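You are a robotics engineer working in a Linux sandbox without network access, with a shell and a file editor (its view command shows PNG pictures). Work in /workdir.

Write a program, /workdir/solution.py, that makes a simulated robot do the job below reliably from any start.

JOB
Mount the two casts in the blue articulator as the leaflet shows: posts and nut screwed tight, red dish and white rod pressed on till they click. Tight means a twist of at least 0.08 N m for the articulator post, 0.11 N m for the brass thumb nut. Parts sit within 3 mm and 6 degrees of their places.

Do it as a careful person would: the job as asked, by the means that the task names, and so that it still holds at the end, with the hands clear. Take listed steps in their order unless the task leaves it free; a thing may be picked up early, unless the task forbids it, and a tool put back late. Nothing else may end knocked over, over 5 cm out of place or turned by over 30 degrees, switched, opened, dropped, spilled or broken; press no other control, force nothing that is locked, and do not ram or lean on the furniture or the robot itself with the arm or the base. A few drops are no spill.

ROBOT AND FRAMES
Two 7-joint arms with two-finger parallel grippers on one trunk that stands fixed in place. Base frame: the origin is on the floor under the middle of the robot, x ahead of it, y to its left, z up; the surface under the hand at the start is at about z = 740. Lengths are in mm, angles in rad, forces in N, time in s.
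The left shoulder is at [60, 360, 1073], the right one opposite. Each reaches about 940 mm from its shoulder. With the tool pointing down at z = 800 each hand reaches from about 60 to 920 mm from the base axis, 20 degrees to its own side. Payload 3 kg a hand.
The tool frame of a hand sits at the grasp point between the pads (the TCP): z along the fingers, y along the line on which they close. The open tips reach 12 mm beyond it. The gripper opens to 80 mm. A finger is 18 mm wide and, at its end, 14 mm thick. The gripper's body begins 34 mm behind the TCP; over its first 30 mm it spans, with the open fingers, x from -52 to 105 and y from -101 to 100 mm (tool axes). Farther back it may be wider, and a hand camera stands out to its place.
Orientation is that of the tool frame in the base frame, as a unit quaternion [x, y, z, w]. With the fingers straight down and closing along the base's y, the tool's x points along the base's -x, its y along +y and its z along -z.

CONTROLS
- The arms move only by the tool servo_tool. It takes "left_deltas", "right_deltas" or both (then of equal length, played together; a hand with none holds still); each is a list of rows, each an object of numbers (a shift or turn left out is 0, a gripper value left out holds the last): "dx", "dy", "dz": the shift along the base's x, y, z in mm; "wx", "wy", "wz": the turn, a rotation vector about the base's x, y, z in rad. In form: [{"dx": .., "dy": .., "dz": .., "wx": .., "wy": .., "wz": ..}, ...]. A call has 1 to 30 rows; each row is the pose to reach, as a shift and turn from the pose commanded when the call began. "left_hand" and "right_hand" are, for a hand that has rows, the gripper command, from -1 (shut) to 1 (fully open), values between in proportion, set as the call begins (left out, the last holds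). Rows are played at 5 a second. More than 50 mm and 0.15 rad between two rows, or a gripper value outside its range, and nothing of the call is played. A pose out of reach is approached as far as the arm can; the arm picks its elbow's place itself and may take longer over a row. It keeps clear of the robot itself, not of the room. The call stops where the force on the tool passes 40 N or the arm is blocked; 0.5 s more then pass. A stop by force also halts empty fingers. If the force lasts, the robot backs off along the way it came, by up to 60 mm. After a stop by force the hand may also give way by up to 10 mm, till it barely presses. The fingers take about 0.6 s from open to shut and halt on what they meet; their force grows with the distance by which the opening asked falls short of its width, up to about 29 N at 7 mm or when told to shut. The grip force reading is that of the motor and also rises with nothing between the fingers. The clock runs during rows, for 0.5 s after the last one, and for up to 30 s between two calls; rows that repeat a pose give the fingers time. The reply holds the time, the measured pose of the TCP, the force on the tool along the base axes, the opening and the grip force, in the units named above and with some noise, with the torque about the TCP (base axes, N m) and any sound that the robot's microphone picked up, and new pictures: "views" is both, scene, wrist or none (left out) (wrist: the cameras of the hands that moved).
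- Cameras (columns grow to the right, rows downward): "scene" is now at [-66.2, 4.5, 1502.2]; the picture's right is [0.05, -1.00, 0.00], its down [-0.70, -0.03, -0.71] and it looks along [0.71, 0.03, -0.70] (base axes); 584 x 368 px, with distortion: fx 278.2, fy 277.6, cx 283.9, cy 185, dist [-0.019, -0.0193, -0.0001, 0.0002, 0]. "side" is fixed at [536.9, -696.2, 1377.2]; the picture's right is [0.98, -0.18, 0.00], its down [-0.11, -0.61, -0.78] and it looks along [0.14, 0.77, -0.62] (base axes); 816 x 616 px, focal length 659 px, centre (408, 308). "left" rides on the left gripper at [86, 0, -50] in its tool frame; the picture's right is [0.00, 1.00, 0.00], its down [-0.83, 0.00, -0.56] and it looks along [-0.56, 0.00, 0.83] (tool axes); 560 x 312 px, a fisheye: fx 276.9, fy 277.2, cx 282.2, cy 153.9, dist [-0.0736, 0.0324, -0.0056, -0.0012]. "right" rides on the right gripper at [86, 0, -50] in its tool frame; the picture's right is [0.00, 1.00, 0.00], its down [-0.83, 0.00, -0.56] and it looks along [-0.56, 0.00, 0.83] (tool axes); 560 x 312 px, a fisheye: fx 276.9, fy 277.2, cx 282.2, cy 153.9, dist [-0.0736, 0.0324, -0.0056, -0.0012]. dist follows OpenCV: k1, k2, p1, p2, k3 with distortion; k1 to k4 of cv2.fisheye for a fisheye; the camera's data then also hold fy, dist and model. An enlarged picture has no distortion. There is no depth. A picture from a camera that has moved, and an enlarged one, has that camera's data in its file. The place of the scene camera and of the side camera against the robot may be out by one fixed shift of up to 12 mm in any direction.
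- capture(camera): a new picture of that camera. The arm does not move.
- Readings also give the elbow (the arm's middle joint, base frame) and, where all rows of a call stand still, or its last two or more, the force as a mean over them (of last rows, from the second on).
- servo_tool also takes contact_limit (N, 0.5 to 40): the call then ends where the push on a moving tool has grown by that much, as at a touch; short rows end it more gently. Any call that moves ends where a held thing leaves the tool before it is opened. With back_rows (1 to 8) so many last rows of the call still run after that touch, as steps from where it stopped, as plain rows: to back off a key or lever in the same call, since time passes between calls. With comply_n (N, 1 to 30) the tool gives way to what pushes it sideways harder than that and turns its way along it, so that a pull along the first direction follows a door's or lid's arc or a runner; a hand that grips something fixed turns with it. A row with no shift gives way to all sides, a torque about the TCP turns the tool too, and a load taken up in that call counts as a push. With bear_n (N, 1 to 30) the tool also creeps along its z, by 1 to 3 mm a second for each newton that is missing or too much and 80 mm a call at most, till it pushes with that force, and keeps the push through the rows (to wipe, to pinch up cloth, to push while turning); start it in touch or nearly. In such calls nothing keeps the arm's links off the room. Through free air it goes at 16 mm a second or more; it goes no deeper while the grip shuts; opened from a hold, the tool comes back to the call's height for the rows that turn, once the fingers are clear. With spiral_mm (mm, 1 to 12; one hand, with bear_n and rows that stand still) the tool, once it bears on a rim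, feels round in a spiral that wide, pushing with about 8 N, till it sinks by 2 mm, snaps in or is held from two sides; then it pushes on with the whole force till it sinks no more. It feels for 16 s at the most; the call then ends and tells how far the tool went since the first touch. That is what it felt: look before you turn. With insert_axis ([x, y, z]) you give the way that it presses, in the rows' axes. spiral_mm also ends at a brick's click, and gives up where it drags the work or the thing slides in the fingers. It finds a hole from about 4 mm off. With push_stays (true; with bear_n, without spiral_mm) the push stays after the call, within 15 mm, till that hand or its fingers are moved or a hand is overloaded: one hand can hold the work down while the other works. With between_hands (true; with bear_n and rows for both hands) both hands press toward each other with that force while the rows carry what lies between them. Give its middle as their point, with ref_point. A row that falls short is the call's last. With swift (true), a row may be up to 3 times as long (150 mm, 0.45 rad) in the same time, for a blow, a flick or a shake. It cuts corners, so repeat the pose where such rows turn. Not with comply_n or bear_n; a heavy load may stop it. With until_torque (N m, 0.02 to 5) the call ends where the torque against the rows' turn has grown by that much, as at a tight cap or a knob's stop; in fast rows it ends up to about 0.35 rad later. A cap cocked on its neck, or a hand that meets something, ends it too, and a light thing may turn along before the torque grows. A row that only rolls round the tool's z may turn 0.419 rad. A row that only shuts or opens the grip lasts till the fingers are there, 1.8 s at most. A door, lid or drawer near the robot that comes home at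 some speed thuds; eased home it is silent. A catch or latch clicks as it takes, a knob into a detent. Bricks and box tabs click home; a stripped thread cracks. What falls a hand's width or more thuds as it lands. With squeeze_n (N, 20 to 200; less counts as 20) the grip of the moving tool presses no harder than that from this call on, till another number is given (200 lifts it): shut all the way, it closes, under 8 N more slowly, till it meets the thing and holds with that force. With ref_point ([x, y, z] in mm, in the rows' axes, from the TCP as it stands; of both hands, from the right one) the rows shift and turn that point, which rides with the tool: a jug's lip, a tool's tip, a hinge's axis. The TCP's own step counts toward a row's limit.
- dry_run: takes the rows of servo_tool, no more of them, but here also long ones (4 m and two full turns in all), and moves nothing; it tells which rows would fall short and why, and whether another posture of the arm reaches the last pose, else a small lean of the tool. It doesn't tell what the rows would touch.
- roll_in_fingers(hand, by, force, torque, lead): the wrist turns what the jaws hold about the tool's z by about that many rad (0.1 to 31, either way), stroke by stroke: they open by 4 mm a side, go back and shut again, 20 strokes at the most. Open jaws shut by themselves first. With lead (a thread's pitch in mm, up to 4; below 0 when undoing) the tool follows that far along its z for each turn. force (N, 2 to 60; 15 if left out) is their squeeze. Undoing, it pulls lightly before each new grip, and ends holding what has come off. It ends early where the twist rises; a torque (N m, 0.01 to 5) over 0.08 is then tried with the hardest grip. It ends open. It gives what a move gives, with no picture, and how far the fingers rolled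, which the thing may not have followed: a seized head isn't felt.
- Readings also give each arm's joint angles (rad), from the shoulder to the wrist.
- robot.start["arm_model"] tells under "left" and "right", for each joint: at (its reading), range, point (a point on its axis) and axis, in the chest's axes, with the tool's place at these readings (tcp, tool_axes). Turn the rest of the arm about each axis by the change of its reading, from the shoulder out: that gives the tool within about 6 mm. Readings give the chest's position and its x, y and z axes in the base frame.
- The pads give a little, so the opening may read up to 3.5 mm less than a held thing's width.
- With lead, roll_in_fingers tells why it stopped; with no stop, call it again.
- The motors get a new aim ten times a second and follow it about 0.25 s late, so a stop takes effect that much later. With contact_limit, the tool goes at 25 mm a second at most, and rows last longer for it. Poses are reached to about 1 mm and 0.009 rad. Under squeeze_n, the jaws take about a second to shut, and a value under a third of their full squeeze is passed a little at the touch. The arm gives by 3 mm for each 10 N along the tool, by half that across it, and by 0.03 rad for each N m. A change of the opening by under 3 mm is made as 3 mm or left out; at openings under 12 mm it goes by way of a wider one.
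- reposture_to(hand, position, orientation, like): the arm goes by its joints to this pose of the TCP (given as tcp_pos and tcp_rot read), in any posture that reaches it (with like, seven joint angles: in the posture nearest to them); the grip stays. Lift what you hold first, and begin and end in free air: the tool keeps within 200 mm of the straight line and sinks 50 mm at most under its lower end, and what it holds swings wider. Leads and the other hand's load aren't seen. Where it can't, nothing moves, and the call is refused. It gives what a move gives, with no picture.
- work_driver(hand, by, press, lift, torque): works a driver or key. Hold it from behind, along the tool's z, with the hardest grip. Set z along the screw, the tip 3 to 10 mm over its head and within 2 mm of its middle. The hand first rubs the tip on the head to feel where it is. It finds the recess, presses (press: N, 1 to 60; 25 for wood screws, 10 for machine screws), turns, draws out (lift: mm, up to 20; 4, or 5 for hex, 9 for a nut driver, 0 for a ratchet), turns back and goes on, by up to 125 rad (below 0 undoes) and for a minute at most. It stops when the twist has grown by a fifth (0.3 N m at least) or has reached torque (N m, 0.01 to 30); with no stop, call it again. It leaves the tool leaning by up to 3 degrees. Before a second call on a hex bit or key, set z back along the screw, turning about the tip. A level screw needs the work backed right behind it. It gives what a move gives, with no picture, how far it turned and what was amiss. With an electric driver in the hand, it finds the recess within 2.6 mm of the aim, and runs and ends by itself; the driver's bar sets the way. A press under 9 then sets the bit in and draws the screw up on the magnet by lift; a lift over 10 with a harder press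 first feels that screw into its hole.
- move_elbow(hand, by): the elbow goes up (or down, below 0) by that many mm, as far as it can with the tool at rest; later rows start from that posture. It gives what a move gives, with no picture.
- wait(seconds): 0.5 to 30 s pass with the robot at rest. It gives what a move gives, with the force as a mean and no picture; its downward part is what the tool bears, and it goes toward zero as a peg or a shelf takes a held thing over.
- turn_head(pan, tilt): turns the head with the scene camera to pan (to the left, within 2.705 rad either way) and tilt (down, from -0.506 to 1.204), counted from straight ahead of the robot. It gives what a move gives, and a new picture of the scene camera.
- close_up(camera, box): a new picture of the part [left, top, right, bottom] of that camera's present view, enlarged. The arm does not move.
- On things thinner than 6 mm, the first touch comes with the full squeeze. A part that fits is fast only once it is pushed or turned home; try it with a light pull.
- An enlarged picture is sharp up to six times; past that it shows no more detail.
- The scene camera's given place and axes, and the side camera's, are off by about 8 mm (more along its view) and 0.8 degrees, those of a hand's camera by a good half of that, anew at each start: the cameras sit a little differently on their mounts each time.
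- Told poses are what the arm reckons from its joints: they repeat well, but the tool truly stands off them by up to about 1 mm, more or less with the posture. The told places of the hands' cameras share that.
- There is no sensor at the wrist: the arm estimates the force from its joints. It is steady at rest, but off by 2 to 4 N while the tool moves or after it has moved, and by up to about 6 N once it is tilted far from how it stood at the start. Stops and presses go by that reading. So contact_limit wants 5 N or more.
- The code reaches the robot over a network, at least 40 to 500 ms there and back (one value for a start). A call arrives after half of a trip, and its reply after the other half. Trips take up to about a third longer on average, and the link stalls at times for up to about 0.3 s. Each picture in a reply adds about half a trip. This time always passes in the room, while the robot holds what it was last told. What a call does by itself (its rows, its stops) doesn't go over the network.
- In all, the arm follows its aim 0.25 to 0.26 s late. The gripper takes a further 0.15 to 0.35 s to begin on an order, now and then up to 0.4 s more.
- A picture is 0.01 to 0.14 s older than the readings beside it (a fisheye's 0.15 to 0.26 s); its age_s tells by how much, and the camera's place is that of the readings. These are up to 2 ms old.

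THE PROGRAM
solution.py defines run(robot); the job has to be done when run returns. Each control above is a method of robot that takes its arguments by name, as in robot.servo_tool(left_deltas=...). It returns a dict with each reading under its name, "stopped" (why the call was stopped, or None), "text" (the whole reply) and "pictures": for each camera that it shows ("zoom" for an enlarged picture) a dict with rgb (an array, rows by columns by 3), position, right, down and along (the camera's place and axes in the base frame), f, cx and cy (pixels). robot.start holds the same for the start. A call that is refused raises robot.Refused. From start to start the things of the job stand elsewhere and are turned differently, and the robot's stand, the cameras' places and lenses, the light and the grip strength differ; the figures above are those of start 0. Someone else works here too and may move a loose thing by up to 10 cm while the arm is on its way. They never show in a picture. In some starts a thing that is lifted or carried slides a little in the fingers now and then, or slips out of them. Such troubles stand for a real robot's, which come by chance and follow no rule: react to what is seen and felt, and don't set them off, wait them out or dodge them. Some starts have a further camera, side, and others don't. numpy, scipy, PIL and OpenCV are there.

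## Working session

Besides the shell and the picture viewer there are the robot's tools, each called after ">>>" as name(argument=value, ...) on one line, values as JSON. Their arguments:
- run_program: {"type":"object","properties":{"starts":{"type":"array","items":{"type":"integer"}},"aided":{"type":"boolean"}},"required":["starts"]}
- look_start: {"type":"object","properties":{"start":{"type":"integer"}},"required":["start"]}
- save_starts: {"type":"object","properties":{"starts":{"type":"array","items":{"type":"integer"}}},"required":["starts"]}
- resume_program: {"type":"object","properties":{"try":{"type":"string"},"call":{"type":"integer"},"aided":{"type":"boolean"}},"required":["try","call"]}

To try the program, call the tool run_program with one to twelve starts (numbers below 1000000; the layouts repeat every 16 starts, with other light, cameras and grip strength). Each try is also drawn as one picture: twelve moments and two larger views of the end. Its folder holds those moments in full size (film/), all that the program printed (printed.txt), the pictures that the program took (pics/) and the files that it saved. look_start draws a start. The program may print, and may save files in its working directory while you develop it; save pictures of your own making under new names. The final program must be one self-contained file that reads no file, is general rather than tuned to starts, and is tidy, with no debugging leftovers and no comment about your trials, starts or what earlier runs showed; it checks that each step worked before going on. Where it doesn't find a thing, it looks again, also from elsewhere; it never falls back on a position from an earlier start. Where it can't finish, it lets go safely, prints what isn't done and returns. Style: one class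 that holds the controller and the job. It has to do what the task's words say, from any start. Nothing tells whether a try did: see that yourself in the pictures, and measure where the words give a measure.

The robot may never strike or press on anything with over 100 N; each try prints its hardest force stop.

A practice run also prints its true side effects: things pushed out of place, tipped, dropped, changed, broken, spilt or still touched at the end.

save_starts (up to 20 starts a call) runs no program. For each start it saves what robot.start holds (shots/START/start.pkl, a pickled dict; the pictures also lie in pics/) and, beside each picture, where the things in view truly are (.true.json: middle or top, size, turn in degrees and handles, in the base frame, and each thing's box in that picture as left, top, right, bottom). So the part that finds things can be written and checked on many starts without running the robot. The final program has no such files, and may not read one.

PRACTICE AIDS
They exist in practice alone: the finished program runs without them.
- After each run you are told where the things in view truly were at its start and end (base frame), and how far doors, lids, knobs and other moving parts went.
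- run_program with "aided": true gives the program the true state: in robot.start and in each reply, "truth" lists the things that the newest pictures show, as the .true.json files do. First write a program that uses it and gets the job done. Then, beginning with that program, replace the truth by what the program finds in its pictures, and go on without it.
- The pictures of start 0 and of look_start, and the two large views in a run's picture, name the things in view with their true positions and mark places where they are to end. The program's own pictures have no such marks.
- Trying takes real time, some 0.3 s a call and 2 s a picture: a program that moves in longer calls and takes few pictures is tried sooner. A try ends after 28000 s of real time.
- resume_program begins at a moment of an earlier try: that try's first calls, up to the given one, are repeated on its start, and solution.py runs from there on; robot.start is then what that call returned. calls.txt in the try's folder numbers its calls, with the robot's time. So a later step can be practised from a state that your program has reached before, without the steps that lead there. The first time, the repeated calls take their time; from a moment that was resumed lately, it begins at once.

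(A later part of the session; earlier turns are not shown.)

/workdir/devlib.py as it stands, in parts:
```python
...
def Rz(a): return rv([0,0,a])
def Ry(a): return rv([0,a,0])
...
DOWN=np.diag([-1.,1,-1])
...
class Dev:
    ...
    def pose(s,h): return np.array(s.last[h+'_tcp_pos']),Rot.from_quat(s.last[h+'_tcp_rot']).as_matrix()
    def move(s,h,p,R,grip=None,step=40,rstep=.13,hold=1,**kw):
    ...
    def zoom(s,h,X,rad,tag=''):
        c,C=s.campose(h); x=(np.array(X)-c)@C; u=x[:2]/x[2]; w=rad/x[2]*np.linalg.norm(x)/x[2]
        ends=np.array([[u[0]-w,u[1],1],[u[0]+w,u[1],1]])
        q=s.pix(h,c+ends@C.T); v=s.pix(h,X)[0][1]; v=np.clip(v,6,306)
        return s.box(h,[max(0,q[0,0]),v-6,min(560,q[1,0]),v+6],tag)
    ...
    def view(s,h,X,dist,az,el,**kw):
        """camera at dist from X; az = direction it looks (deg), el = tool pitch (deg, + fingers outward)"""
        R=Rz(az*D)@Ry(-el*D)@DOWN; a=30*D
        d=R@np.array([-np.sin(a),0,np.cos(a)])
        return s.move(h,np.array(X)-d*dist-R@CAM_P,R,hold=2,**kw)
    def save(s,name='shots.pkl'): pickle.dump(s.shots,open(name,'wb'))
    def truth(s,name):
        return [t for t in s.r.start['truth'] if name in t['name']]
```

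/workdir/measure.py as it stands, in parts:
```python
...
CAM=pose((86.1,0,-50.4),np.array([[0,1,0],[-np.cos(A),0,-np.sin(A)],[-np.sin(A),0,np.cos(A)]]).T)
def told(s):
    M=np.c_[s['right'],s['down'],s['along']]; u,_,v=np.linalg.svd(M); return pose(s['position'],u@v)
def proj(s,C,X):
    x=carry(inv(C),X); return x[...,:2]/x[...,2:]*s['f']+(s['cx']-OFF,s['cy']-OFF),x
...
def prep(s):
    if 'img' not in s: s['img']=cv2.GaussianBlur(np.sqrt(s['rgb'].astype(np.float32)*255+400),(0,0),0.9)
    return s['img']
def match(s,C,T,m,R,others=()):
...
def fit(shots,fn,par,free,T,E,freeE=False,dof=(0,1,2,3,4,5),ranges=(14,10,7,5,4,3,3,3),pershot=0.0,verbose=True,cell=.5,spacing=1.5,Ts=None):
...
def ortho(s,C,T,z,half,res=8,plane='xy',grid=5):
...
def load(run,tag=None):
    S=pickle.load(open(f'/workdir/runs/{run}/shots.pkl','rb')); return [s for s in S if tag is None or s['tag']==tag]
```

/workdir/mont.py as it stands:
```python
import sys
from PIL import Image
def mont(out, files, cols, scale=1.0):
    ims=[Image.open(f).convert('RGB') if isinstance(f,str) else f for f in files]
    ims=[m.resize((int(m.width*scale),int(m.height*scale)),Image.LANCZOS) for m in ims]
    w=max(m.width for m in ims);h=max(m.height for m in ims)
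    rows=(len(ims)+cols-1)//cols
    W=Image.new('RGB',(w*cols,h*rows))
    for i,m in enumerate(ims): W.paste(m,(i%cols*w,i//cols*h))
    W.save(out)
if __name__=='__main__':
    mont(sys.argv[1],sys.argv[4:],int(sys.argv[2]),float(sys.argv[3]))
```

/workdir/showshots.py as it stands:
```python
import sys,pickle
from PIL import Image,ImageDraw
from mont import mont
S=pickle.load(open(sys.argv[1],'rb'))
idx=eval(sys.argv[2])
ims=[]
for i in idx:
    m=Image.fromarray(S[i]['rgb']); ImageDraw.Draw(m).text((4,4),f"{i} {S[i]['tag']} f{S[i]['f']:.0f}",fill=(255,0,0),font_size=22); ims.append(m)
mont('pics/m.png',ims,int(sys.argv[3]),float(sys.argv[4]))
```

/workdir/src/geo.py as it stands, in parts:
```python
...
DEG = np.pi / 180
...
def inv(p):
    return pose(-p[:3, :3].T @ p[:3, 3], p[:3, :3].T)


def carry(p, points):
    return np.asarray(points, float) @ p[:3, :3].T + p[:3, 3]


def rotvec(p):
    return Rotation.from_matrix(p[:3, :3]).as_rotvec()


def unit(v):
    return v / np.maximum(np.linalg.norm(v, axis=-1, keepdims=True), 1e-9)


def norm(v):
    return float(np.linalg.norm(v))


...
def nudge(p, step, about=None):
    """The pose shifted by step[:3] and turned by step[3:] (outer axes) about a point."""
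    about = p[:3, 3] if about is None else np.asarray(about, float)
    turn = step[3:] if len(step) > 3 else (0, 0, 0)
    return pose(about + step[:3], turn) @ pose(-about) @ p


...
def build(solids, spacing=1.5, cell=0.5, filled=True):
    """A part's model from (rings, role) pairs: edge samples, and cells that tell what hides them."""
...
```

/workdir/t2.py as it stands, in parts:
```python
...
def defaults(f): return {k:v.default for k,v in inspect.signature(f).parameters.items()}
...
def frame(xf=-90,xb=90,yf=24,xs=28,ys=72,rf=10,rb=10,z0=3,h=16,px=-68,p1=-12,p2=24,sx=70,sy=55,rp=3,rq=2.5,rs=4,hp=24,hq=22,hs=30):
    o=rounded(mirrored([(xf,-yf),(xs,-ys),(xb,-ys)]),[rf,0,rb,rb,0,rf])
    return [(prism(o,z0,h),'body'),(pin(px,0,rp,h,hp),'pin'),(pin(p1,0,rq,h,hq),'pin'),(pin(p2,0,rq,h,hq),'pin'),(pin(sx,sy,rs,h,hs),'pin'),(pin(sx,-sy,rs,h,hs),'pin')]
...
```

View /workdir/pics/m.png

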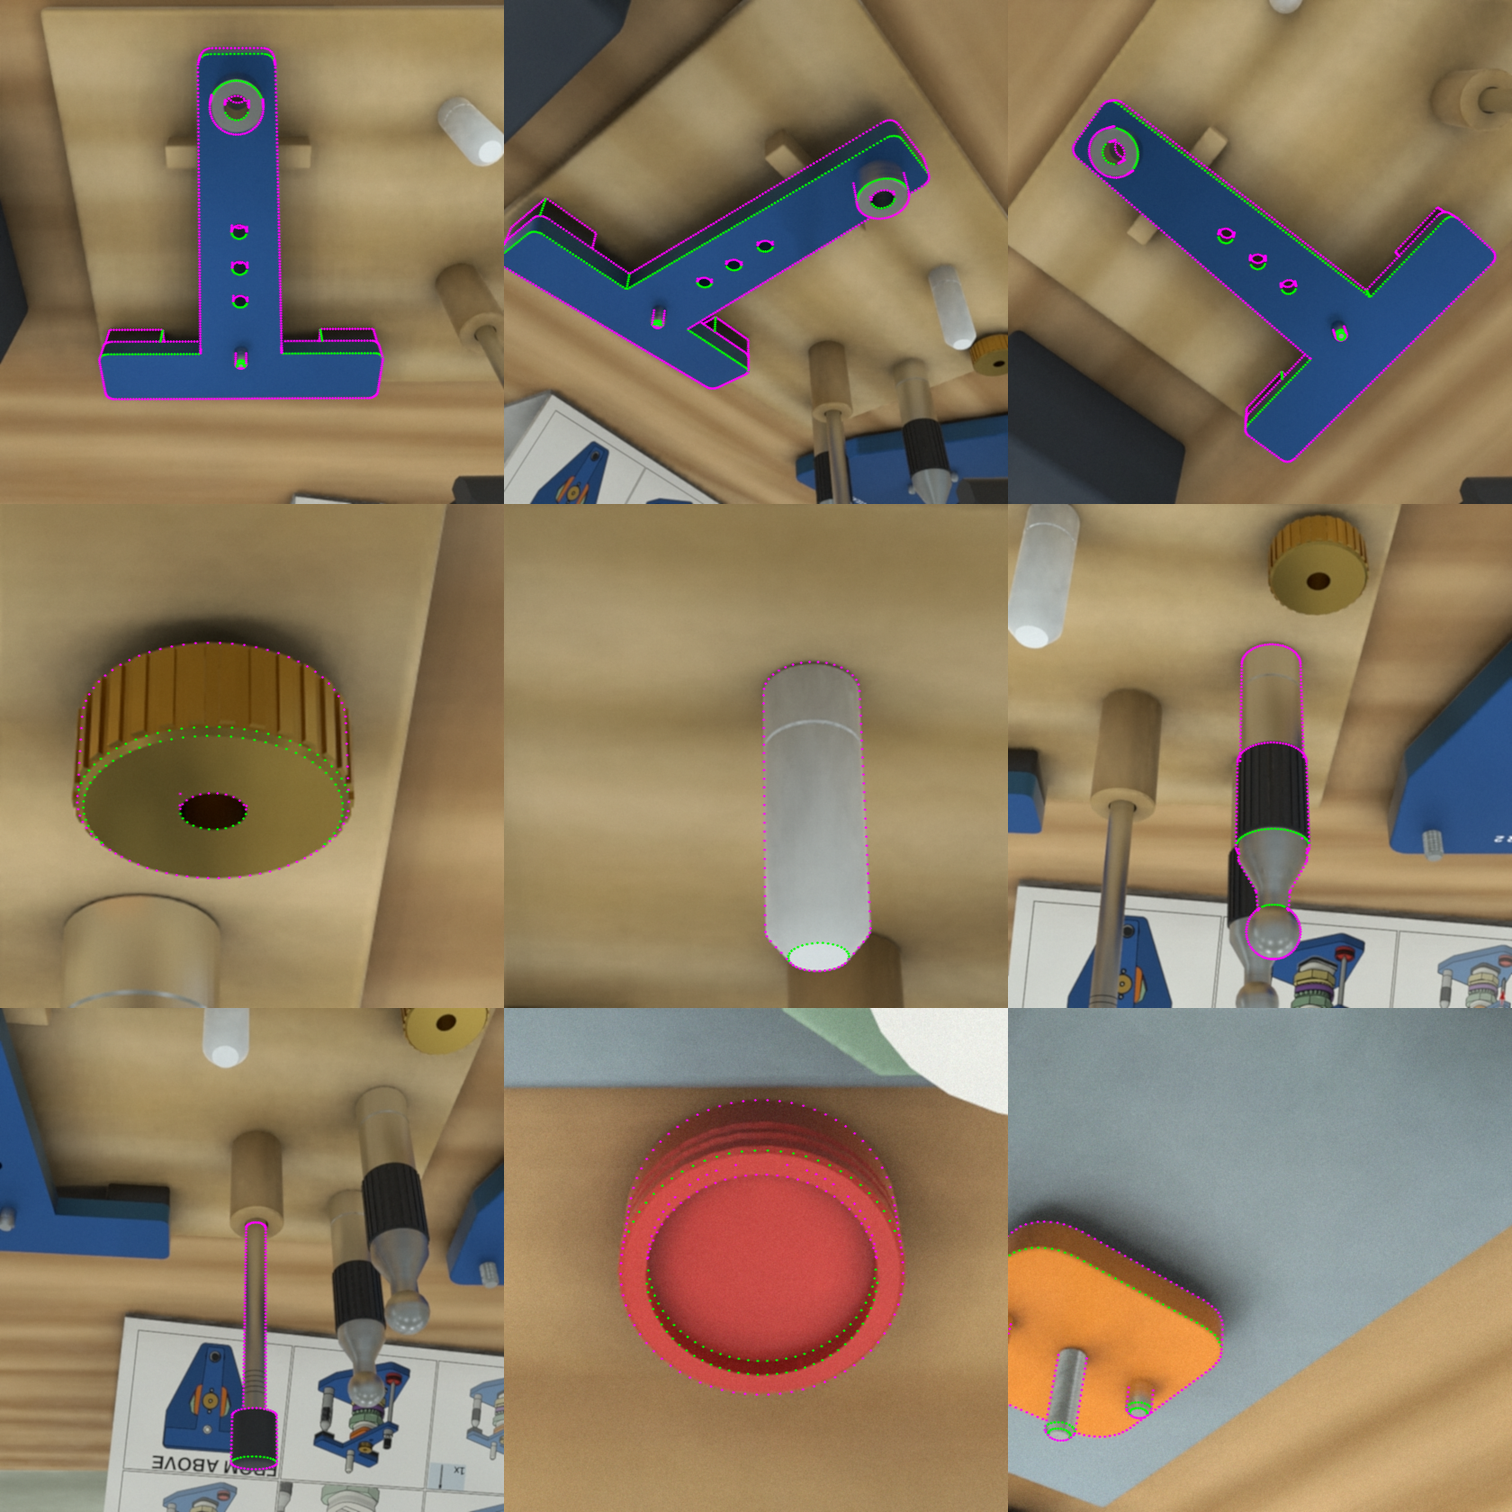

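```bash
cd /workdir
cat > exp.py <<'EOF'
def run(robot):
    d=Dev(robot)
    F=np.array(d.truth('frame')[0]['centre'])
    for h,sg in(('left',1),('right',-1)):
        d.move(h,[420,420*sg,1050],DOWN)
    for h,sg in(('left',1),('right',-1)):
        for az,el in [(0,0),(0,25),(-50,15),(-90,0),(-40,-15),(30,15),(-130,0)]:
            d.view(h,F,280,az*sg,el)
            d.zoom(h,F,115,'frame'+h)
        d.view(h,F,280,-40*sg,0)
        d.move(h,[520,200*sg,960],Ry(10*D)@DOWN)
        for g in (80,50,20):
            d.move(h,*d.cmd[h],grip=g,hold=6)
            for y in(-1,1):
                p,R=d.pose(h); d.zoom(h,p+R@[0,y*(g/2+5),0],22,'finger'+h)
        d.move(h,[420,420*sg,1050],DOWN,grip=80)
    if abs(F[1]-80)<1:
        d.move('right',[480,-330,1000],Rz(90*D)@Ry(-55*D)@DOWN)
        for az,el in((0,0),(-90,0),(90,0),(90,-80)):
            d.move('left',[500,80,1000],Rz(az*D)@Ry(el*D)@DOWN if el==0 else Rz(-90*D)@Ry(el*D)@DOWN) if el==0 or d.move('left',[500,80,1000],DOWN) else 0
            d.zoom('right',d.pose('left')[0]+d.pose('left')[1]@[0,0,-70],160,'hand')
        d.move('right',[420,-420,1050],DOWN)
        R=Ry(-5*D)@DOWN
        d.move('left',[F[0]-78,F[1],830],R)
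        d.move('left',[F[0]-78,F[1],756],R,contact_limit=8)
        print(d.move('left',*d.cmd['left'],grip=0,hold=6)['text'][:300])
        print(d.move('left',[F[0]-178,F[1],756],R,step=8)['text'][:300])
        d.move('left',*d.cmd['left'],grip=80,hold=6)
        d.move('left',[F[0]-178,F[1],900],R,views='both')
    d.save()
EOF
cat devlib.py exp.py > solution.py
```

```text
(no output)
```

>>> run_program(starts=[6,5,9], aided=true)

```text
start 6: the program ran to its end; ended at 132 s after 71 calls; force stops 0; side effects: none; picture: runs/006_start6/film.png
truly, at the start (base frame, mm): blue articulator frame middle [750.0, 80.0, 755.0], turned -90.0 degrees; black mounting plate middle [652.0, 223.0, 754.0], turned -90.0 degrees; yellow lower cast middle [652.0, 310.0, 769.0], turned -90.0 degrees; purple bite record middle [649.0, 403.0, 753.0], turned -90.0 degrees; green upper cast middle [752.0, 403.0, 769.0], turned -90.0 degrees; orange mounting plate middle [750.0, 307.0, 765.0], turned -90.0 degrees; blue articulator bow middle [692.0, -198.0, 765.0], turned -94.0 degrees; guide pin middle [726.0, -93.0, 819.0], turned -94.0 degrees; articulator post middle [701.0, -43.0, 800.0], turned -94.0 degrees; articulator post middle [763.0, -47.0, 800.0], turned -94.0 degrees; red guide dish middle [815.0, 371.0, 746.0], turned -104.0 degrees; brass thumb nut middle [616.0, -60.0, 755.0], turned -117.0 degrees; white rest rod middle [684.0, -88.0, 755.0], turned -139.0 degrees; address label middle [659.0, -380.0, 815.0], turned -90.0 degrees; wooden parts board middle [695.0, -143.0, 765.0], turned -94.0 degrees; label feeder middle [691.0, -380.0, 777.0], turned -90.0 degrees
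truly, at the end (base frame, mm): blue articulator frame middle [748.0, 80.0, 755.0], turned -90.0 degrees; black mounting plate middle [652.0, 223.0, 754.0], turned -90.0 degrees; yellow lower cast middle [652.0, 310.0, 769.0], turned -90.0 degrees; purple bite record middle [649.0, 403.0, 753.0], turned -90.0 degrees; green upper cast middle [752.0, 403.0, 769.0], turned -90.0 degrees; orange mounting plate middle [750.0, 307.0, 765.0], turned -90.0 degrees; blue articulator bow middle [692.0, -198.0, 765.0], turned -94.0 degrees; guide pin middle [726.0, -93.0, 819.0], turned -94.0 degrees; articulator post middle [701.0, -43.0, 800.0], turned -94.0 degrees; articulator post middle [763.0, -47.0, 800.0], turned -94.0 degrees; red guide dish middle [815.0, 371.0, 746.0], turned -104.0 degrees; brass thumb nut middle [616.0, -60.0, 755.0], turned -117.0 degrees; white rest rod middle [684.0, -88.0, 755.0], turned -139.0 degrees; wooden parts board middle [695.0, -143.0, 765.0], turned -94.0 degrees; grey cast board middle [700.0, 315.0, 744.0], turned -90.0 degrees; address label middle [659.0, -380.0, 815.0], turned -90.0 degrees
  stop/short right None [  0.7 -44.7  -6.9]
  stop/short right None [-21.7  14.6  -3.2]
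time: 126.0
left_tcp_pos: [671.3, 79.7, 756.1]
left_tcp_rot: [0.0, 0.999, 0.0, 0.042]
left_ft_force: [-3.8, -0.7, 1.1]
left_mean force: [-2.83, -0.8, 1.02]
left_ft_torque: [0.04, -0.13, 0.19]
left_gripper_width: 65.5
left_finger_force: 23.2
left_joint angles: [2.862, -1.094, -2.311, 1.653, -1.107, 0
  stop/short left stopped in row 4 (left hand): the held thing left the tool; the commanded pose is now the measured one [72.4  0.1 -0.2]
time: 127.3
left_tcp_pos: [644.4, 80.1, 755.8]
left_tcp_rot: [0.0, 0.999, 0.001, 0.043]
left_ft_force: [-1.0, -1.1, 1.2]
left_ft_torque: [0.05, -0.07, 0.0]
left_gripper_width: 0.0
left_finger_force: 17.1
left_joint angles: [2.77, -1.121, -2.215, 1.749, -1.237, 0.878, 1.136]
left_elbow: [369.2, 410.1

start 5: the program ran to its end; ended at 101 s after 54 calls; force stops 0; side effects: none; picture: runs/006_start5/film.png
truly, at the start (base frame, mm): blue articulator frame middle [750.0, -20.0, 755.0], turned -90.0 degrees; black mounting plate middle [652.0, 123.0, 754.0], turned -90.0 degrees; yellow lower cast middle [652.0, 210.0, 769.0], turned -90.0 degrees; purple bite record middle [649.0, 303.0, 753.0], turned -90.0 degrees; green upper cast middle [792.0, 267.0, 767.0], turned 180.0 degrees; orange mounting plate middle [750.0, 207.0, 765.0], turned -90.0 degrees; blue articulator bow middle [701.0, -310.0, 765.0], turned -90.0 degrees; guide pin middle [728.0, -203.0, 819.0], turned -90.0 degrees; articulator post middle [700.0, -155.0, 800.0], turned -90.0 degrees; articulator post middle [762.0, -155.0, 800.0], turned -90.0 degrees; red guide dish middle [750.0, 123.0, 754.0], turned -90.0 degrees; brass thumb nut middle [595.0, -185.0, 749.0], turned -73.0 degrees; white rest rod middle [682.0, -207.0, 755.0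], turned 154.0 degrees; grey cast board middle [700.0, 215.0, 744.0], turned -90.0 degrees; folded teal t-shirt middle [694.0, 482.0, 792.0], turned -90.0 degrees; folded teal t-shirt middle [695.0, 483.0, 771.0], turned -89.0 degrees
truly, at the end (base frame, mm): blue articulator frame middle [750.0, -20.0, 755.0], turned -90.0 degrees; black mounting plate middle [652.0, 123.0, 754.0], turned -90.0 degrees; yellow lower cast middle [652.0, 210.0, 769.0], turned -90.0 degrees; purple bite record middle [649.0, 303.0, 753.0], turned -90.0 degrees; green upper cast middle [792.0, 267.0, 767.0], turned 180.0 degrees; orange mounting plate middle [750.0, 207.0, 765.0], turned -90.0 degrees; blue articulator bow middle [701.0, -310.0, 765.0], turned -90.0 degrees; guide pin middle [728.0, -203.0, 819.0], turned -90.0 degrees; articulator post middle [700.0, -155.0, 800.0], turned -90.0 degrees; articulator post middle [762.0, -155.0, 800.0], turned -90.0 degrees; red guide dish middle [750.0, 123.0, 754.0], turned -90.0 degrees; brass thumb nut middle [595.0, -185.0, 749.0], turned -73.0 degrees; white rest rod middle [682.0, -207.0, 755.0], turned 154.0 degrees; address label middle [659.0, -480.0, 815.0], turned -90.0 degrees; folded teal t-shirt middle [694.0, 482.0, 792.0], turned -90.0 degrees; label feeder middle [691.0, -480.0, 777.0], turned -90.0 degrees
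  stop/short left None [-1.6 23.9 -3.7]
  stop/short right None [ -0.7 -13.6  -1.8]

start 9: the program ran to its end; ended at 84 s after 54 calls; force stops 0; side effects: none; picture: runs/006_start9/film.png
truly, at the start (base frame, mm): blue articulator frame middle [750.0, 30.0, 755.0], turned -90.0 degrees; black mounting plate middle [609.0, 171.0, 754.0], turned -16.0 degrees; yellow lower cast middle [652.0, 260.0, 769.0], turned -90.0 degrees; purple bite record middle [649.0, 353.0, 753.0], turned -90.0 degrees; green upper cast middle [761.0, 339.0, 769.0], turned -22.0 degrees; orange mounting plate middle [750.0, 257.0, 765.0], turned -90.0 degrees; blue articulator bow middle [700.0, -260.0, 765.0], turned -90.0 degrees; guide pin middle [728.0, -153.0, 819.0], turned -90.0 degrees; articulator post middle [700.0, -105.0, 800.0], turned -90.0 degrees; articulator post middle [762.0, -105.0, 800.0], turned -90.0 degrees; red guide dish middle [750.0, 173.0, 754.0], turned -90.0 degrees; brass thumb nut middle [619.0, -81.0, 755.0], turned 58.0 degrees; white rest rod middle [642.0, -150.0, 755.0], turned -80.0 degrees; grey cast board middle [700.0, 265.0, 744.0], turned -90.0 degrees; address label middle [659.0, -430.0, 815.0], turned -90.0 degrees; wooden parts board middle [700.0, -205.0, 765.0], turned -90.0 degrees
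truly, at the end (base frame, mm): blue articulator frame middle [750.0, 30.0, 755.0], turned -90.0 degrees; black mounting plate middle [609.0, 171.0, 754.0], turned -16.0 degrees; yellow lower cast middle [652.0, 260.0, 769.0], turned -90.0 degrees; purple bite record middle [649.0, 353.0, 753.0], turned -90.0 degrees; green upper cast middle [761.0, 339.0, 769.0], turned -22.0 degrees; orange mounting plate middle [750.0, 257.0, 765.0], turned -90.0 degrees; blue articulator bow middle [700.0, -260.0, 765.0], turned -90.0 degrees; guide pin middle [728.0, -153.0, 819.0], turned -90.0 degrees; articulator post middle [700.0, -105.0, 800.0], turned -90.0 degrees; articulator post middle [762.0, -105.0, 800.0], turned -90.0 degrees; red guide dish middle [750.0, 173.0, 754.0], turned -90.0 degrees; brass thumb nut middle [619.0, -81.0, 755.0], turned 58.0 degrees; white rest rod middle [642.0, -150.0, 755.0], turned -80.0 degrees; address label middle [659.0, -430.0, 815.0], turned -90.0 degrees; label feeder middle [691.0, -430.0, 777.0], turned -90.0 degrees; folded teal t-shirt middle [694.0, 532.0, 792.0], turned -90.0 degrees
  stop/short left None [ 0.1 11.  -1.4]
  stop/short right None [  0.2 -28.   -4.9]
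```

```bash
cd /workdir; python3 showshots.py runs/006_start6/shots.pkl "[26,27,28,29,7,10]" 3 1; python3 - <<'EOF'
from measure import *
for s in load('006_start6')[:30:2]:
    print(s['tag'],s['read']['left_joint angles'],s['read']['right_joint angles'])
EOF
```

```text
frameleft [0.267, 0.578, 0.18, 1.573, -0.115, 1.002, 0.48] [-0.005, -0.553, -0.154, 2.663, -0.094, 1.03, -0.087]
frameleft [-0.22, 0.468, 0.536, 1.974, -0.148, 0.546, -0.513] [-0.005, -0.553, -0.154, 2.663, -0.094, 1.03, -0.087]
frameleft [0.29, 1.082, 0.307, 0.656, -0.33, 1.686, -0.22] [-0.005, -0.553, -0.154, 2.663, -0.094, 1.03, -0.087]
frameleft [-0.061, 0.935, 0.641, 1.11, -0.531, 1.255, -1.735] [-0.005, -0.553, -0.154, 2.663, -0.094, 1.03, -0.087]
fingerleft [-0.113, 0.063, 0.435, 2.278, 0.031, 0.972, 0.3] [-0.005, -0.553, -0.154, 2.663, -0.094, 1.03, -0.087]
fingerleft [-0.113, 0.059, 0.435, 2.281, 0.031, 0.972, 0.3] [-0.005, -0.553, -0.154, 2.663, -0.094, 1.03, -0.087]
fingerleft [-0.113, 0.059, 0.435, 2.281, 0.031, 0.972, 0.3] [-0.005, -0.553, -0.154, 2.663, -0.094, 1.03, -0.087]
frameright [-0.3, -0.552, 0.127, 2.663, 0.084, 1.03, -0.236] [0.728, 0.569, -0.049, 1.799, -0.536, 0.492, 1.127]
frameright [-0.3, -0.552, 0.127, 2.663, 0.084, 1.03, -0.237] [0.298, 1.045, 0.461, 0.82, -0.403, 1.346, -0.934]
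frameright [-0.3, -0.552, 0.126, 2.663, 0.082, 1.03, -0.236] [0.74, 0.85, -0.007, 1.178, -0.279, 1.054, 1.389]
fingerright [-0.298, -0.552, 0.126, 2.663, 0.082, 1.03, -0.236] [0.384, 0.056, -0.068, 2.276, 0.075, 0.981, 0.267]
fingerright [-0.298, -0.552, 0.126, 2.663, 0.082, 1.03, -0.236] [0.384, 0.056, -0.068, 2.276, 0.075, 0.981, 0.267]
fingerright [-0.298, -0.552, 0.126, 2.663, 0.082, 1.03, -0.236] [0.384, 0.056, -0.068, 2.276, 0.075, 0.981, 0.267]
hand [-0.056, 0.009, 0.621, 2.257, -0.002, 0.876, 0.564] [1.199, -0.829, -1.44, 2.559, 0.171, 0.885, -1.798]
hand [2.082, 0.271, -1.552, 2.244, 0.339, 0.92, 1.892] [1.199, -0.829, -1.44, 2.559, 0.171, 0.885, -1.798]
```

View /workdir/pics/m.png

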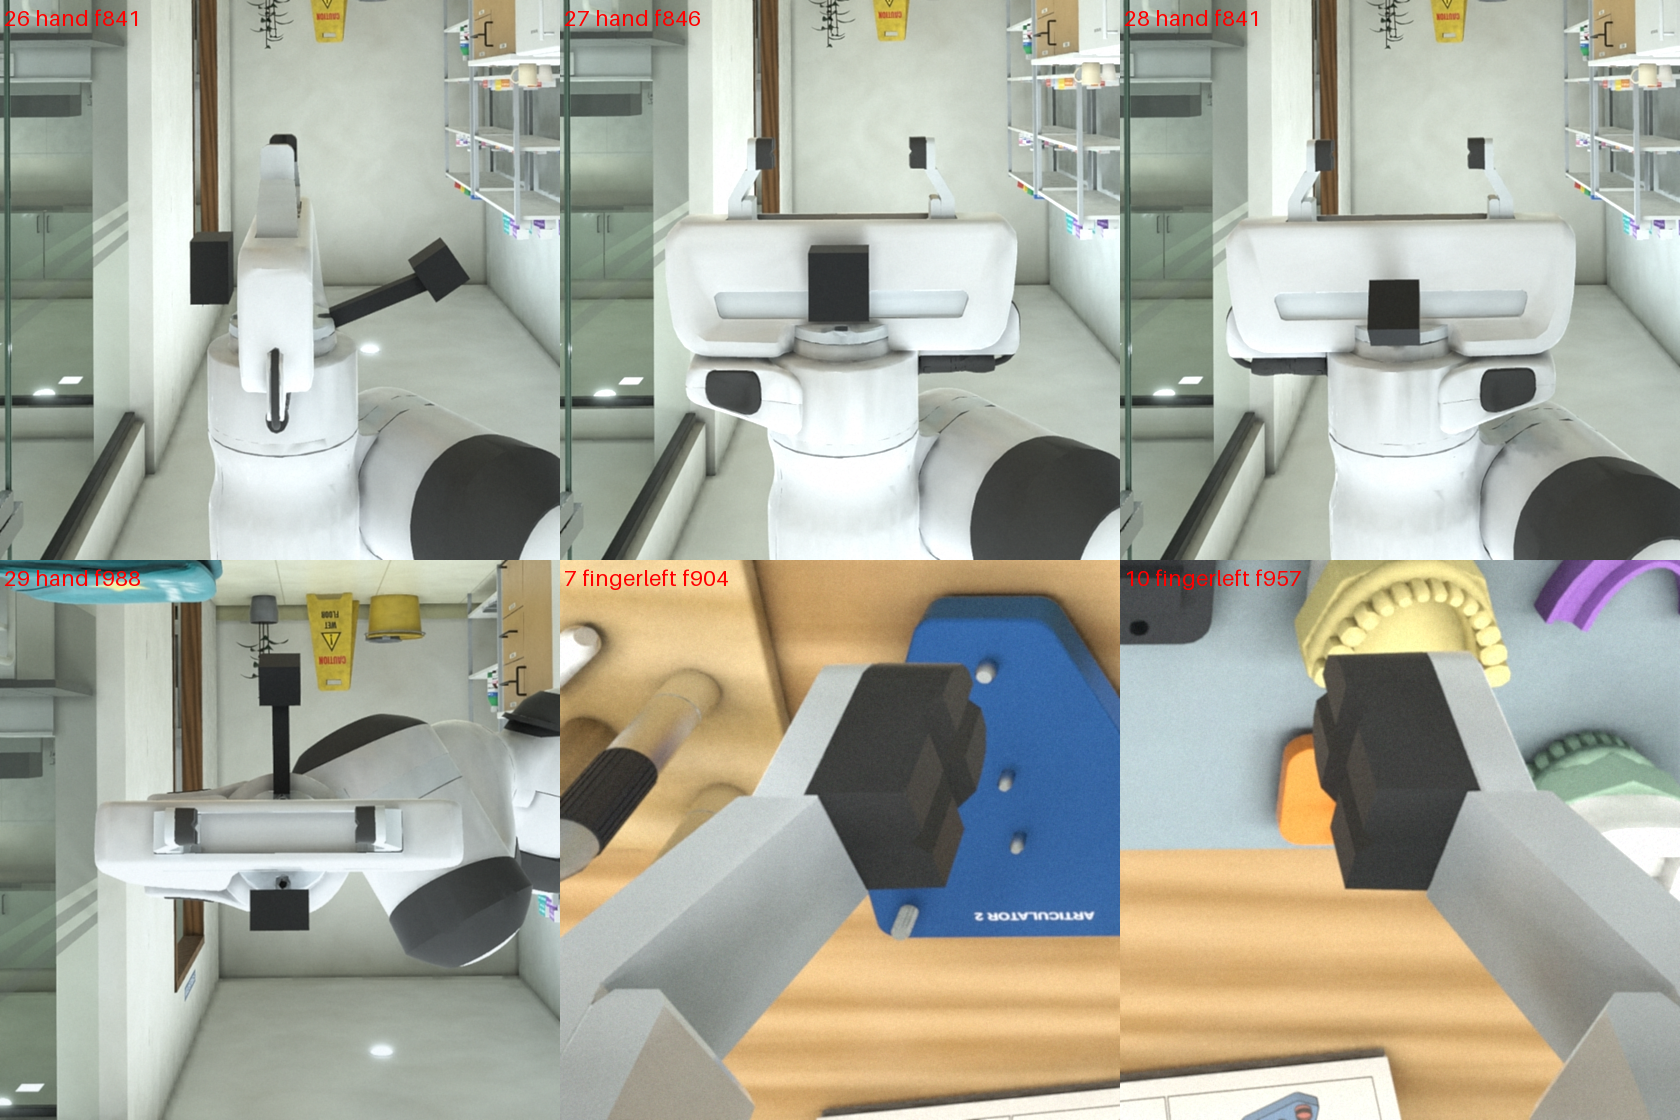

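```bash
cd /workdir; cat > t6.py <<'EOF'
from t5 import *
Es={}
for st,F in((6,(750,80,740)),(5,(750,-20,740)),(9,(750,30,740))):
    for h in('left','right'):
        S=load(f'006_start{st}','frame'+h); p=defaults(frame); p.update(xs=28.6,rq=2.7,hq=24,hs=29)
        T,E,p,D=fit(S,frame,p,[],pose(F),np.eye(4),True,ranges=(25,20,14,10,7,5,4),verbose=False)
        T,E,p,D=fit(S,frame,p,[],T,E,True,ranges=(4,3,3),pershot=.3,verbose=False)
        print(st,h,(T[:3,3]-F).round(2),(rotvec(T)/DEG).round(2),'E',E[:3,3].round(2),(rotvec(E)/DEG).round(2),np.std([d[:3,3] for d in D]).round(2))
        Es[st,h]=E
pickle.dump(Es,open('Es.pkl','wb'))
S=load('006_start6'); ims=[]
for i,pl in((26,'xz'),(27,'yz'),(28,'yz')):
    s=S[i]; T=pose(s['read']['left_tcp_pos'],Rotation.from_quat(s['read']['left_tcp_rot']).as_matrix())@pose(turn=np.diag([1.,-1,-1]))@pose((0,0,-10))
    ims.append(ortho(s,told(s)@Es[6,'right'],T,0,115,2.5,pl,grid=10))
mont('pics/m.png',ims,3,1)
EOF
python3 t6.py
```

```text
6 left [-0.81 -0.6   0.66] [-0.04  0.17 -0.38] E [-1.78  1.06 -6.26] [-0.02  0.03  0.41] 0.11
6 right [ 0.12 -0.04  0.62] [-0.04 -0.04 -0.11] E [-0.86 -0.04  3.41] [ 0.2  -0.21  0.23] 0.05
5 left [ 0.34 -0.32  1.61] [-0.03 -0.17 -0.02] E [0.77 2.69 9.56] [-0.13 -0.18 -0.39] 0.06
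5 right [0.54 0.54 2.  ] [ 0.11 -0.23 -0.77] E [-0.53 -1.08  2.72] [ 0.22 -0.71  0.79] 0.12
9 left [-0.15  0.46  2.44] [ 0.08 -0.11  0.39] E [-5.89  3.52  1.89] [ 0.04  0.72 -0.64] 0.07
9 right [-0.27  0.21  0.9 ] [0.04 0.05 0.14] E [-4.21  4.54  0.35] [ 0.38 -0.09  0.06] 0.1
```

View /workdir/pics/m.png

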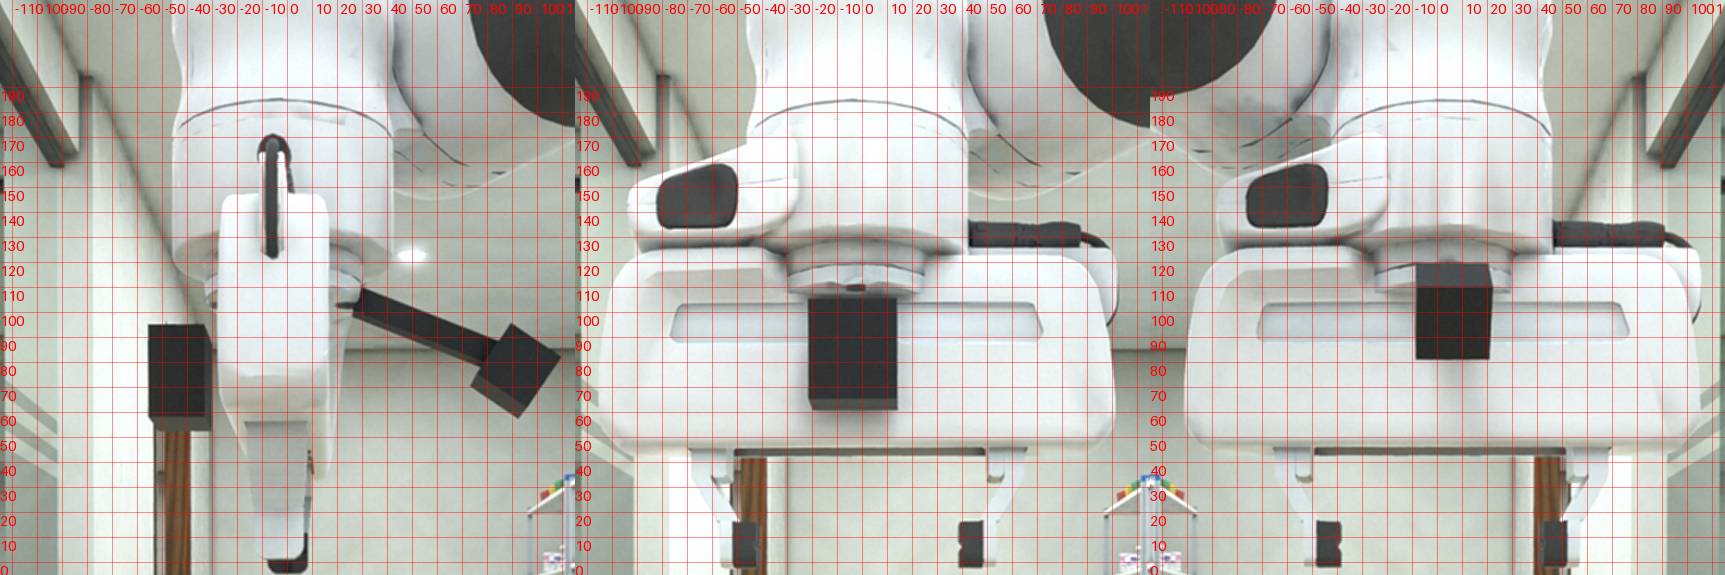

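```bash
cd /workdir
cat > t7.py <<'EOF'
from t5 import *
import measure
Es=pickle.load(open('Es.pkl','rb'))
Ms=[]
for st in(6,5,9):
  for s in load(f'006_start{st}'):
    h=s['hand'];T=pose(s['read'][h+'_tcp_pos'],Rotation.from_quat(s['read'][h+'_tcp_rot']).as_matrix()); M=inv(T)@told(s); Ms.append(np.r_[M[:3,3],rotvec(inv(CAM)@M)/DEG])
print(np.median(Ms,0),np.std(Ms,0))
ims=[]
for st,h,i in((6,'left',0),(6,'right',3),(9,'left',4)):
    s=load(f'006_start{st}','finger'+h)[i]; w=s['read'][h+'_gripper_width']; sg=(-1,1)[i%2]
    C=CAM@Es[st,h]
    # near face x=8.75 : plane yz ; rear face z=-6.6 : plane xy
    T=pose((0,sg*(w/2+5),0)); 
    ims.append(ortho(s,C,T@pose((0,0,-10)),8.75,15,14,'yz',grid=2))
    ims.append(ortho(s,C,T,-6.6,15,14,'xy',grid=2))
mont('pics/m.png',ims[::2]+ims[1::2],3,1)
EOF
python3 t7.py
```

```text
[ 8.63025104e+01  2.47255261e-02 -5.03237030e+01 -1.99640881e-02
  4.47620112e-03 -2.73138326e-02] [0.25428875 0.31570755 0.26718382 0.07123968 0.07108467 0.06107516]
```

View /workdir/pics/m.png

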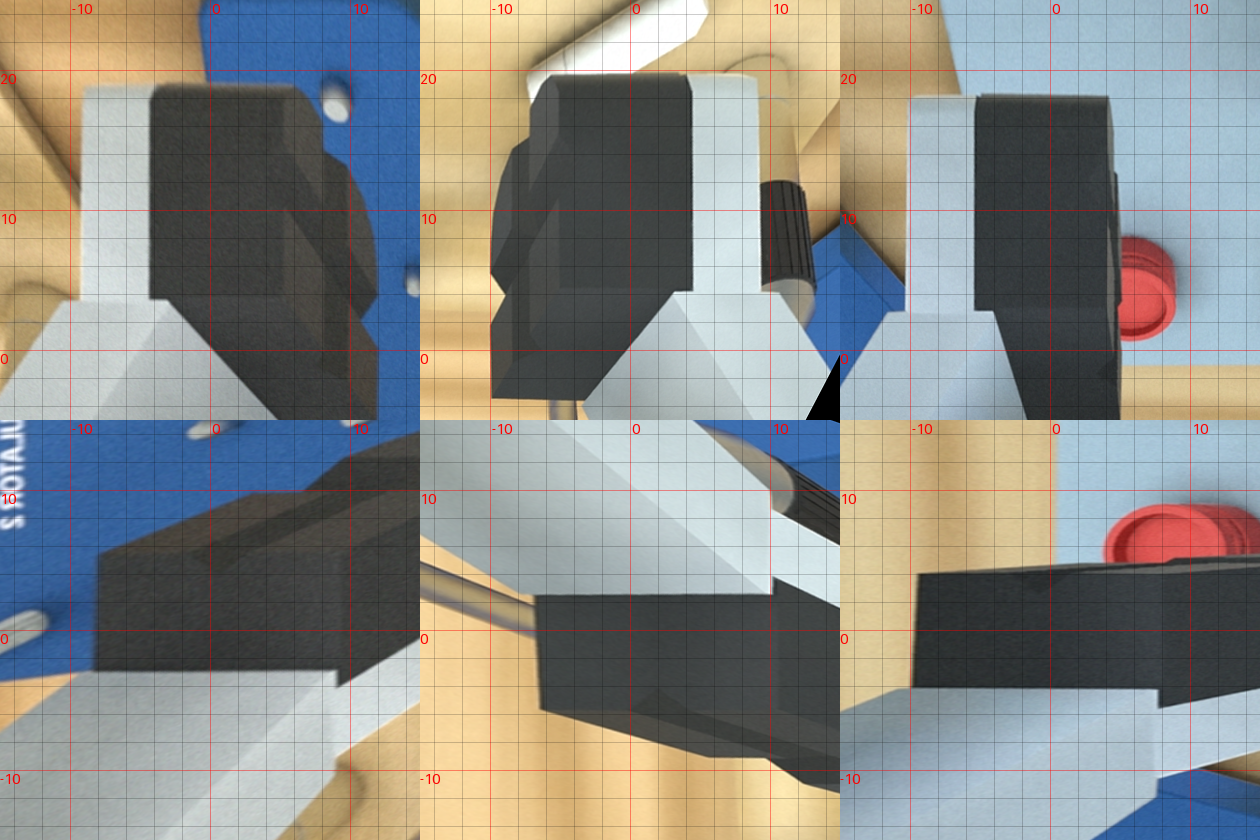

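```bash
cd /workdir; cat > t8.py <<'EOF'
from t5 import *
import measure
from scipy.optimize import least_squares
Es=pickle.load(open('Es.pkl','rb'))
for s in load('006_start5')[3:13]:
    h=s['hand'];T=pose(s['read'][h+'_tcp_pos'],Rotation.from_quat(s['read'][h+'_tcp_rot']).as_matrix()); M=inv(T)@told(s); print(s['tag'],M[:3,3].round(2),(rotvec(inv(CAM)@M)/DEG).round(2),s['age_s'],s['read'][h+'_gripper_width'])
P0=dict(a=8.75,y1=9.4,y2=14.2,c=9.,b=6.6,y5=7.7,h=8.75)
def lines(w,sg,a,y1,y2,c,b,y5,h):
    L=[((a,y1,-5),(a,y1,6)),((a,y2,-5),(a,y2,6)),((a,2,c),(a,8.5,c)),((-h,2,-b),(-h,7,-b)),((-7,y5,-b),(7,y5,-b))]
    L=(np.array(L,float)+(0,w/2,0))*(1,sg,1); t=np.linspace(0,1,12)[None,:,None]
    return (L[:,:1]*(1-t)+L[:,1:]*t).reshape(-1,3),np.repeat(unit(L[:,1]-L[:,0]),12,0)
def obs(s,C,X,t,R):
    u,x=proj(s,C,X);u2,_=proj(s,C,X+t*.1); t=unit(u2-u); n=np.c_[-t[:,1],t[:,0]]
    o=np.arange(-R-2,R+3); img=prep(s); pr=0
    for k in(-1.5,0,1.5):
        q=(u[:,None]+n[:,None]*o[None,:,None]+t[:,None]*k).astype(np.float32); pr=pr+cv2.remap(img,q[...,0],q[...,1],cv2.INTER_LINEAR)/3
    g=np.linalg.norm(pr[:,2:]-pr[:,:-2],axis=2)/2
    j=g[:,1:-1].argmax(1); r=np.arange(len(j)); a,b,c_=g[r,j],g[r,j+1],g[r,j+2]
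    d=o[2:-2][j]+np.clip(.5*(a-c_)/np.minimum(a-2*b+c_,-1e-6),-.5,.5)
    return u+n*d[:,None],n,np.clip((b-3)/8,0,1)
keys=list(Es); Fs={6:(750,80,740),5:(750,-20,740),9:(750,30,740)}
p=defaults(frame); p.update(xs=28.6,rq=2.7,hq=24,hs=29); m=build(frame(**p))
E=dict(Es); Ts={k:pose(Fs[k[0]]) for k in keys}; Ds={}
for k in keys:
    S=load(f'006_start{k[0]}','frame'+k[1]); Ts[k],_,_,Ds[k]=fit(S,frame,p,[],Ts[k],E[k],True,ranges=(7,4,3),pershot=.3,verbose=False)
names=['y1','y2','c','b','y5','h']; P=dict(P0)
for R in(20,10,4,3):
    FO={};WO={}
    for k in keys:
        FO[k]=[]
        for i,s in enumerate(load(f'006_start{k[0]}','finger'+k[1])):
            w=s['read'][k[1]+'_gripper_width']; sg=(-1,1)[i%2]
            FO[k].append((s,w,sg)+obs(s,CAM@E[k],*lines(w,sg,**P),R))
        WO[k]=[]
        for i,s in enumerate(load(f'006_start{k[0]}','frame'+k[1])):
            q=match(s,Ds[k][i]@told(s)@E[k],Ts[k],m,4); sl=slice(None,None,4)
            WO[k].append((s,m['place'][q['idx']][sl],(q['u']+q['n']*q['d'][:,None])[sl],q['n'][sl],q['w'][sl]))
    def un(x):
        PP={**P,**dict(zip(names,x[:6]))}; PP['a']=PP['h']; out={}
        for j,k in enumerate(keys):
            z=x[6+j*33:39+j*33]; out[k]=(E[k]@pose(z[:3],z[3:6]),nudge(Ts[k],z[6:12]),z[12:].reshape(7,3))
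        return PP,out
    def res(x,split=False):
        PP,o=un(x); r=[];rf=[]
        for k in keys:
            e,T,D=o[k]
            for s,w,sg,u,n,wt in FO[k]: rf.append(((proj(s,CAM@e,lines(w,sg,**PP)[0])[0]-u)*n).sum(1)*wt)
            for i,(s,X,u,n,wt) in enumerate(WO[k]): r.append(((proj(s,pose(D[i])@told(s)@e,carry(T,X))[0]-u)*n).sum(1)*np.sqrt(wt))
            r.append(D.ravel()*1.5); r.append((T[:3,3]-Fs[k[0]])*.5)
        return (r,rf) if split else np.concatenate(r+rf)
    x0=np.r_[[P[n] for n in names],np.concatenate([np.r_[np.zeros(12),np.array([d[:3,3] for d in Ds[k]]).ravel()] for k in keys])]
    x=least_squares(res,x0,loss='cauchy',f_scale=max(.7,R/8),x_scale='jac',max_nfev=6).x
    rf=np.array(res(x,True)[1]); P,o=un(x)
    for k in keys: E[k],Ts[k]=o[k][:2]; Ds[k]=[pose(d) for d in o[k][2]]
print({k:round(float(v),2) for k,v in P.items()}); print('finger res per line',np.median(np.abs(rf.reshape(-1,5,12)),axis=(0,2)).round(2))
for k in keys: print(k,(Ts[k][:3,3]-Fs[k[0]]).round(2),(rotvec(Ts[k])/DEG).round(2),'E',E[k][:3,3].round(2),(rotvec(E[k])/DEG).round(2),np.std([d[:3,3] for d in Ds[k]]).round(2))
pickle.dump(E,open('Es2.pkl','wb'))
EOF
time python3 t8.py
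```

```text
frameleft [ 86.63   0.13 -50.82] [-0.12  0.21  0.04] 0.224 79.9
frameleft [ 86.59   0.39 -50.26] [-0.05  0.03  0.08] 0.213 79.9
frameleft [ 85.82   0.63 -50.44] [ 0.02  0.01 -0.01] 0.235 79.9
frameleft [ 86.75   0.09 -50.38] [-0.07  0.    0.07] 0.223 79.9
fingerleft [ 86.04   0.39 -50.65] [-0.17  0.   -0.09] 0.217 79.9
fingerleft [ 86.04   0.39 -50.65] [-0.17  0.01 -0.09] 0.227 79.9
fingerleft [ 86.14   0.55 -50.63] [-0.16 -0.05  0.01] 0.226 49.9
fingerleft [ 86.04   0.55 -50.65] [-0.16 -0.05  0.01] 0.212 49.9
fingerleft [ 86.04   0.55 -50.65] [-0.16 -0.05  0.01] 0.238 19.9
fingerleft [ 86.04   0.55 -50.65] [-0.16 -0.05  0.01] 0.208 19.9
{'a': 8.3, 'y1': 9.49, 'y2': 14.43, 'c': 8.87, 'b': 6.78, 'y5': 8.06, 'h': 8.3}
finger res per line [0.38 0.49 0.61 0.47 0.24]
(6, 'left') [-0.49 -0.52  0.52] [0.01 0.1  0.05] E [-2.8   1.38 -6.03] [0.   0.31 0.13] 0.3
(6, 'right') [-0.03  0.26  1.11] [-0.04  0.06  0.01] E [-0.97  1.04  3.13] [ 0.32 -0.1   0.18] 0.22
(5, 'left') [ 0.48 -0.4   1.5 ] [-0.07 -0.08  0.07] E [0.98 3.18 9.84] [-0.06 -0.18 -0.5 ] 0.19
(5, 'right') [0.77 0.56 1.91] [ 0.05 -0.1  -0.15] E [-2.78 -0.25  3.23] [ 0.3  -0.24  0.36] 0.43
(9, 'left') [-0.02  0.57  1.48] [ 0.1  -0.01  0.1 ] E [-4.5   3.72  2.56] [ 0.2   0.48 -0.47] 0.36
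(9, 'right') [-0.18  0.18  0.84] [0.05 0.01 0.04] E [-3.89  4.54  0.43] [ 0.37 -0.18  0.13] 0.18
real	0m17.134s
user	0m20.716s
sys	0m0.884s
```

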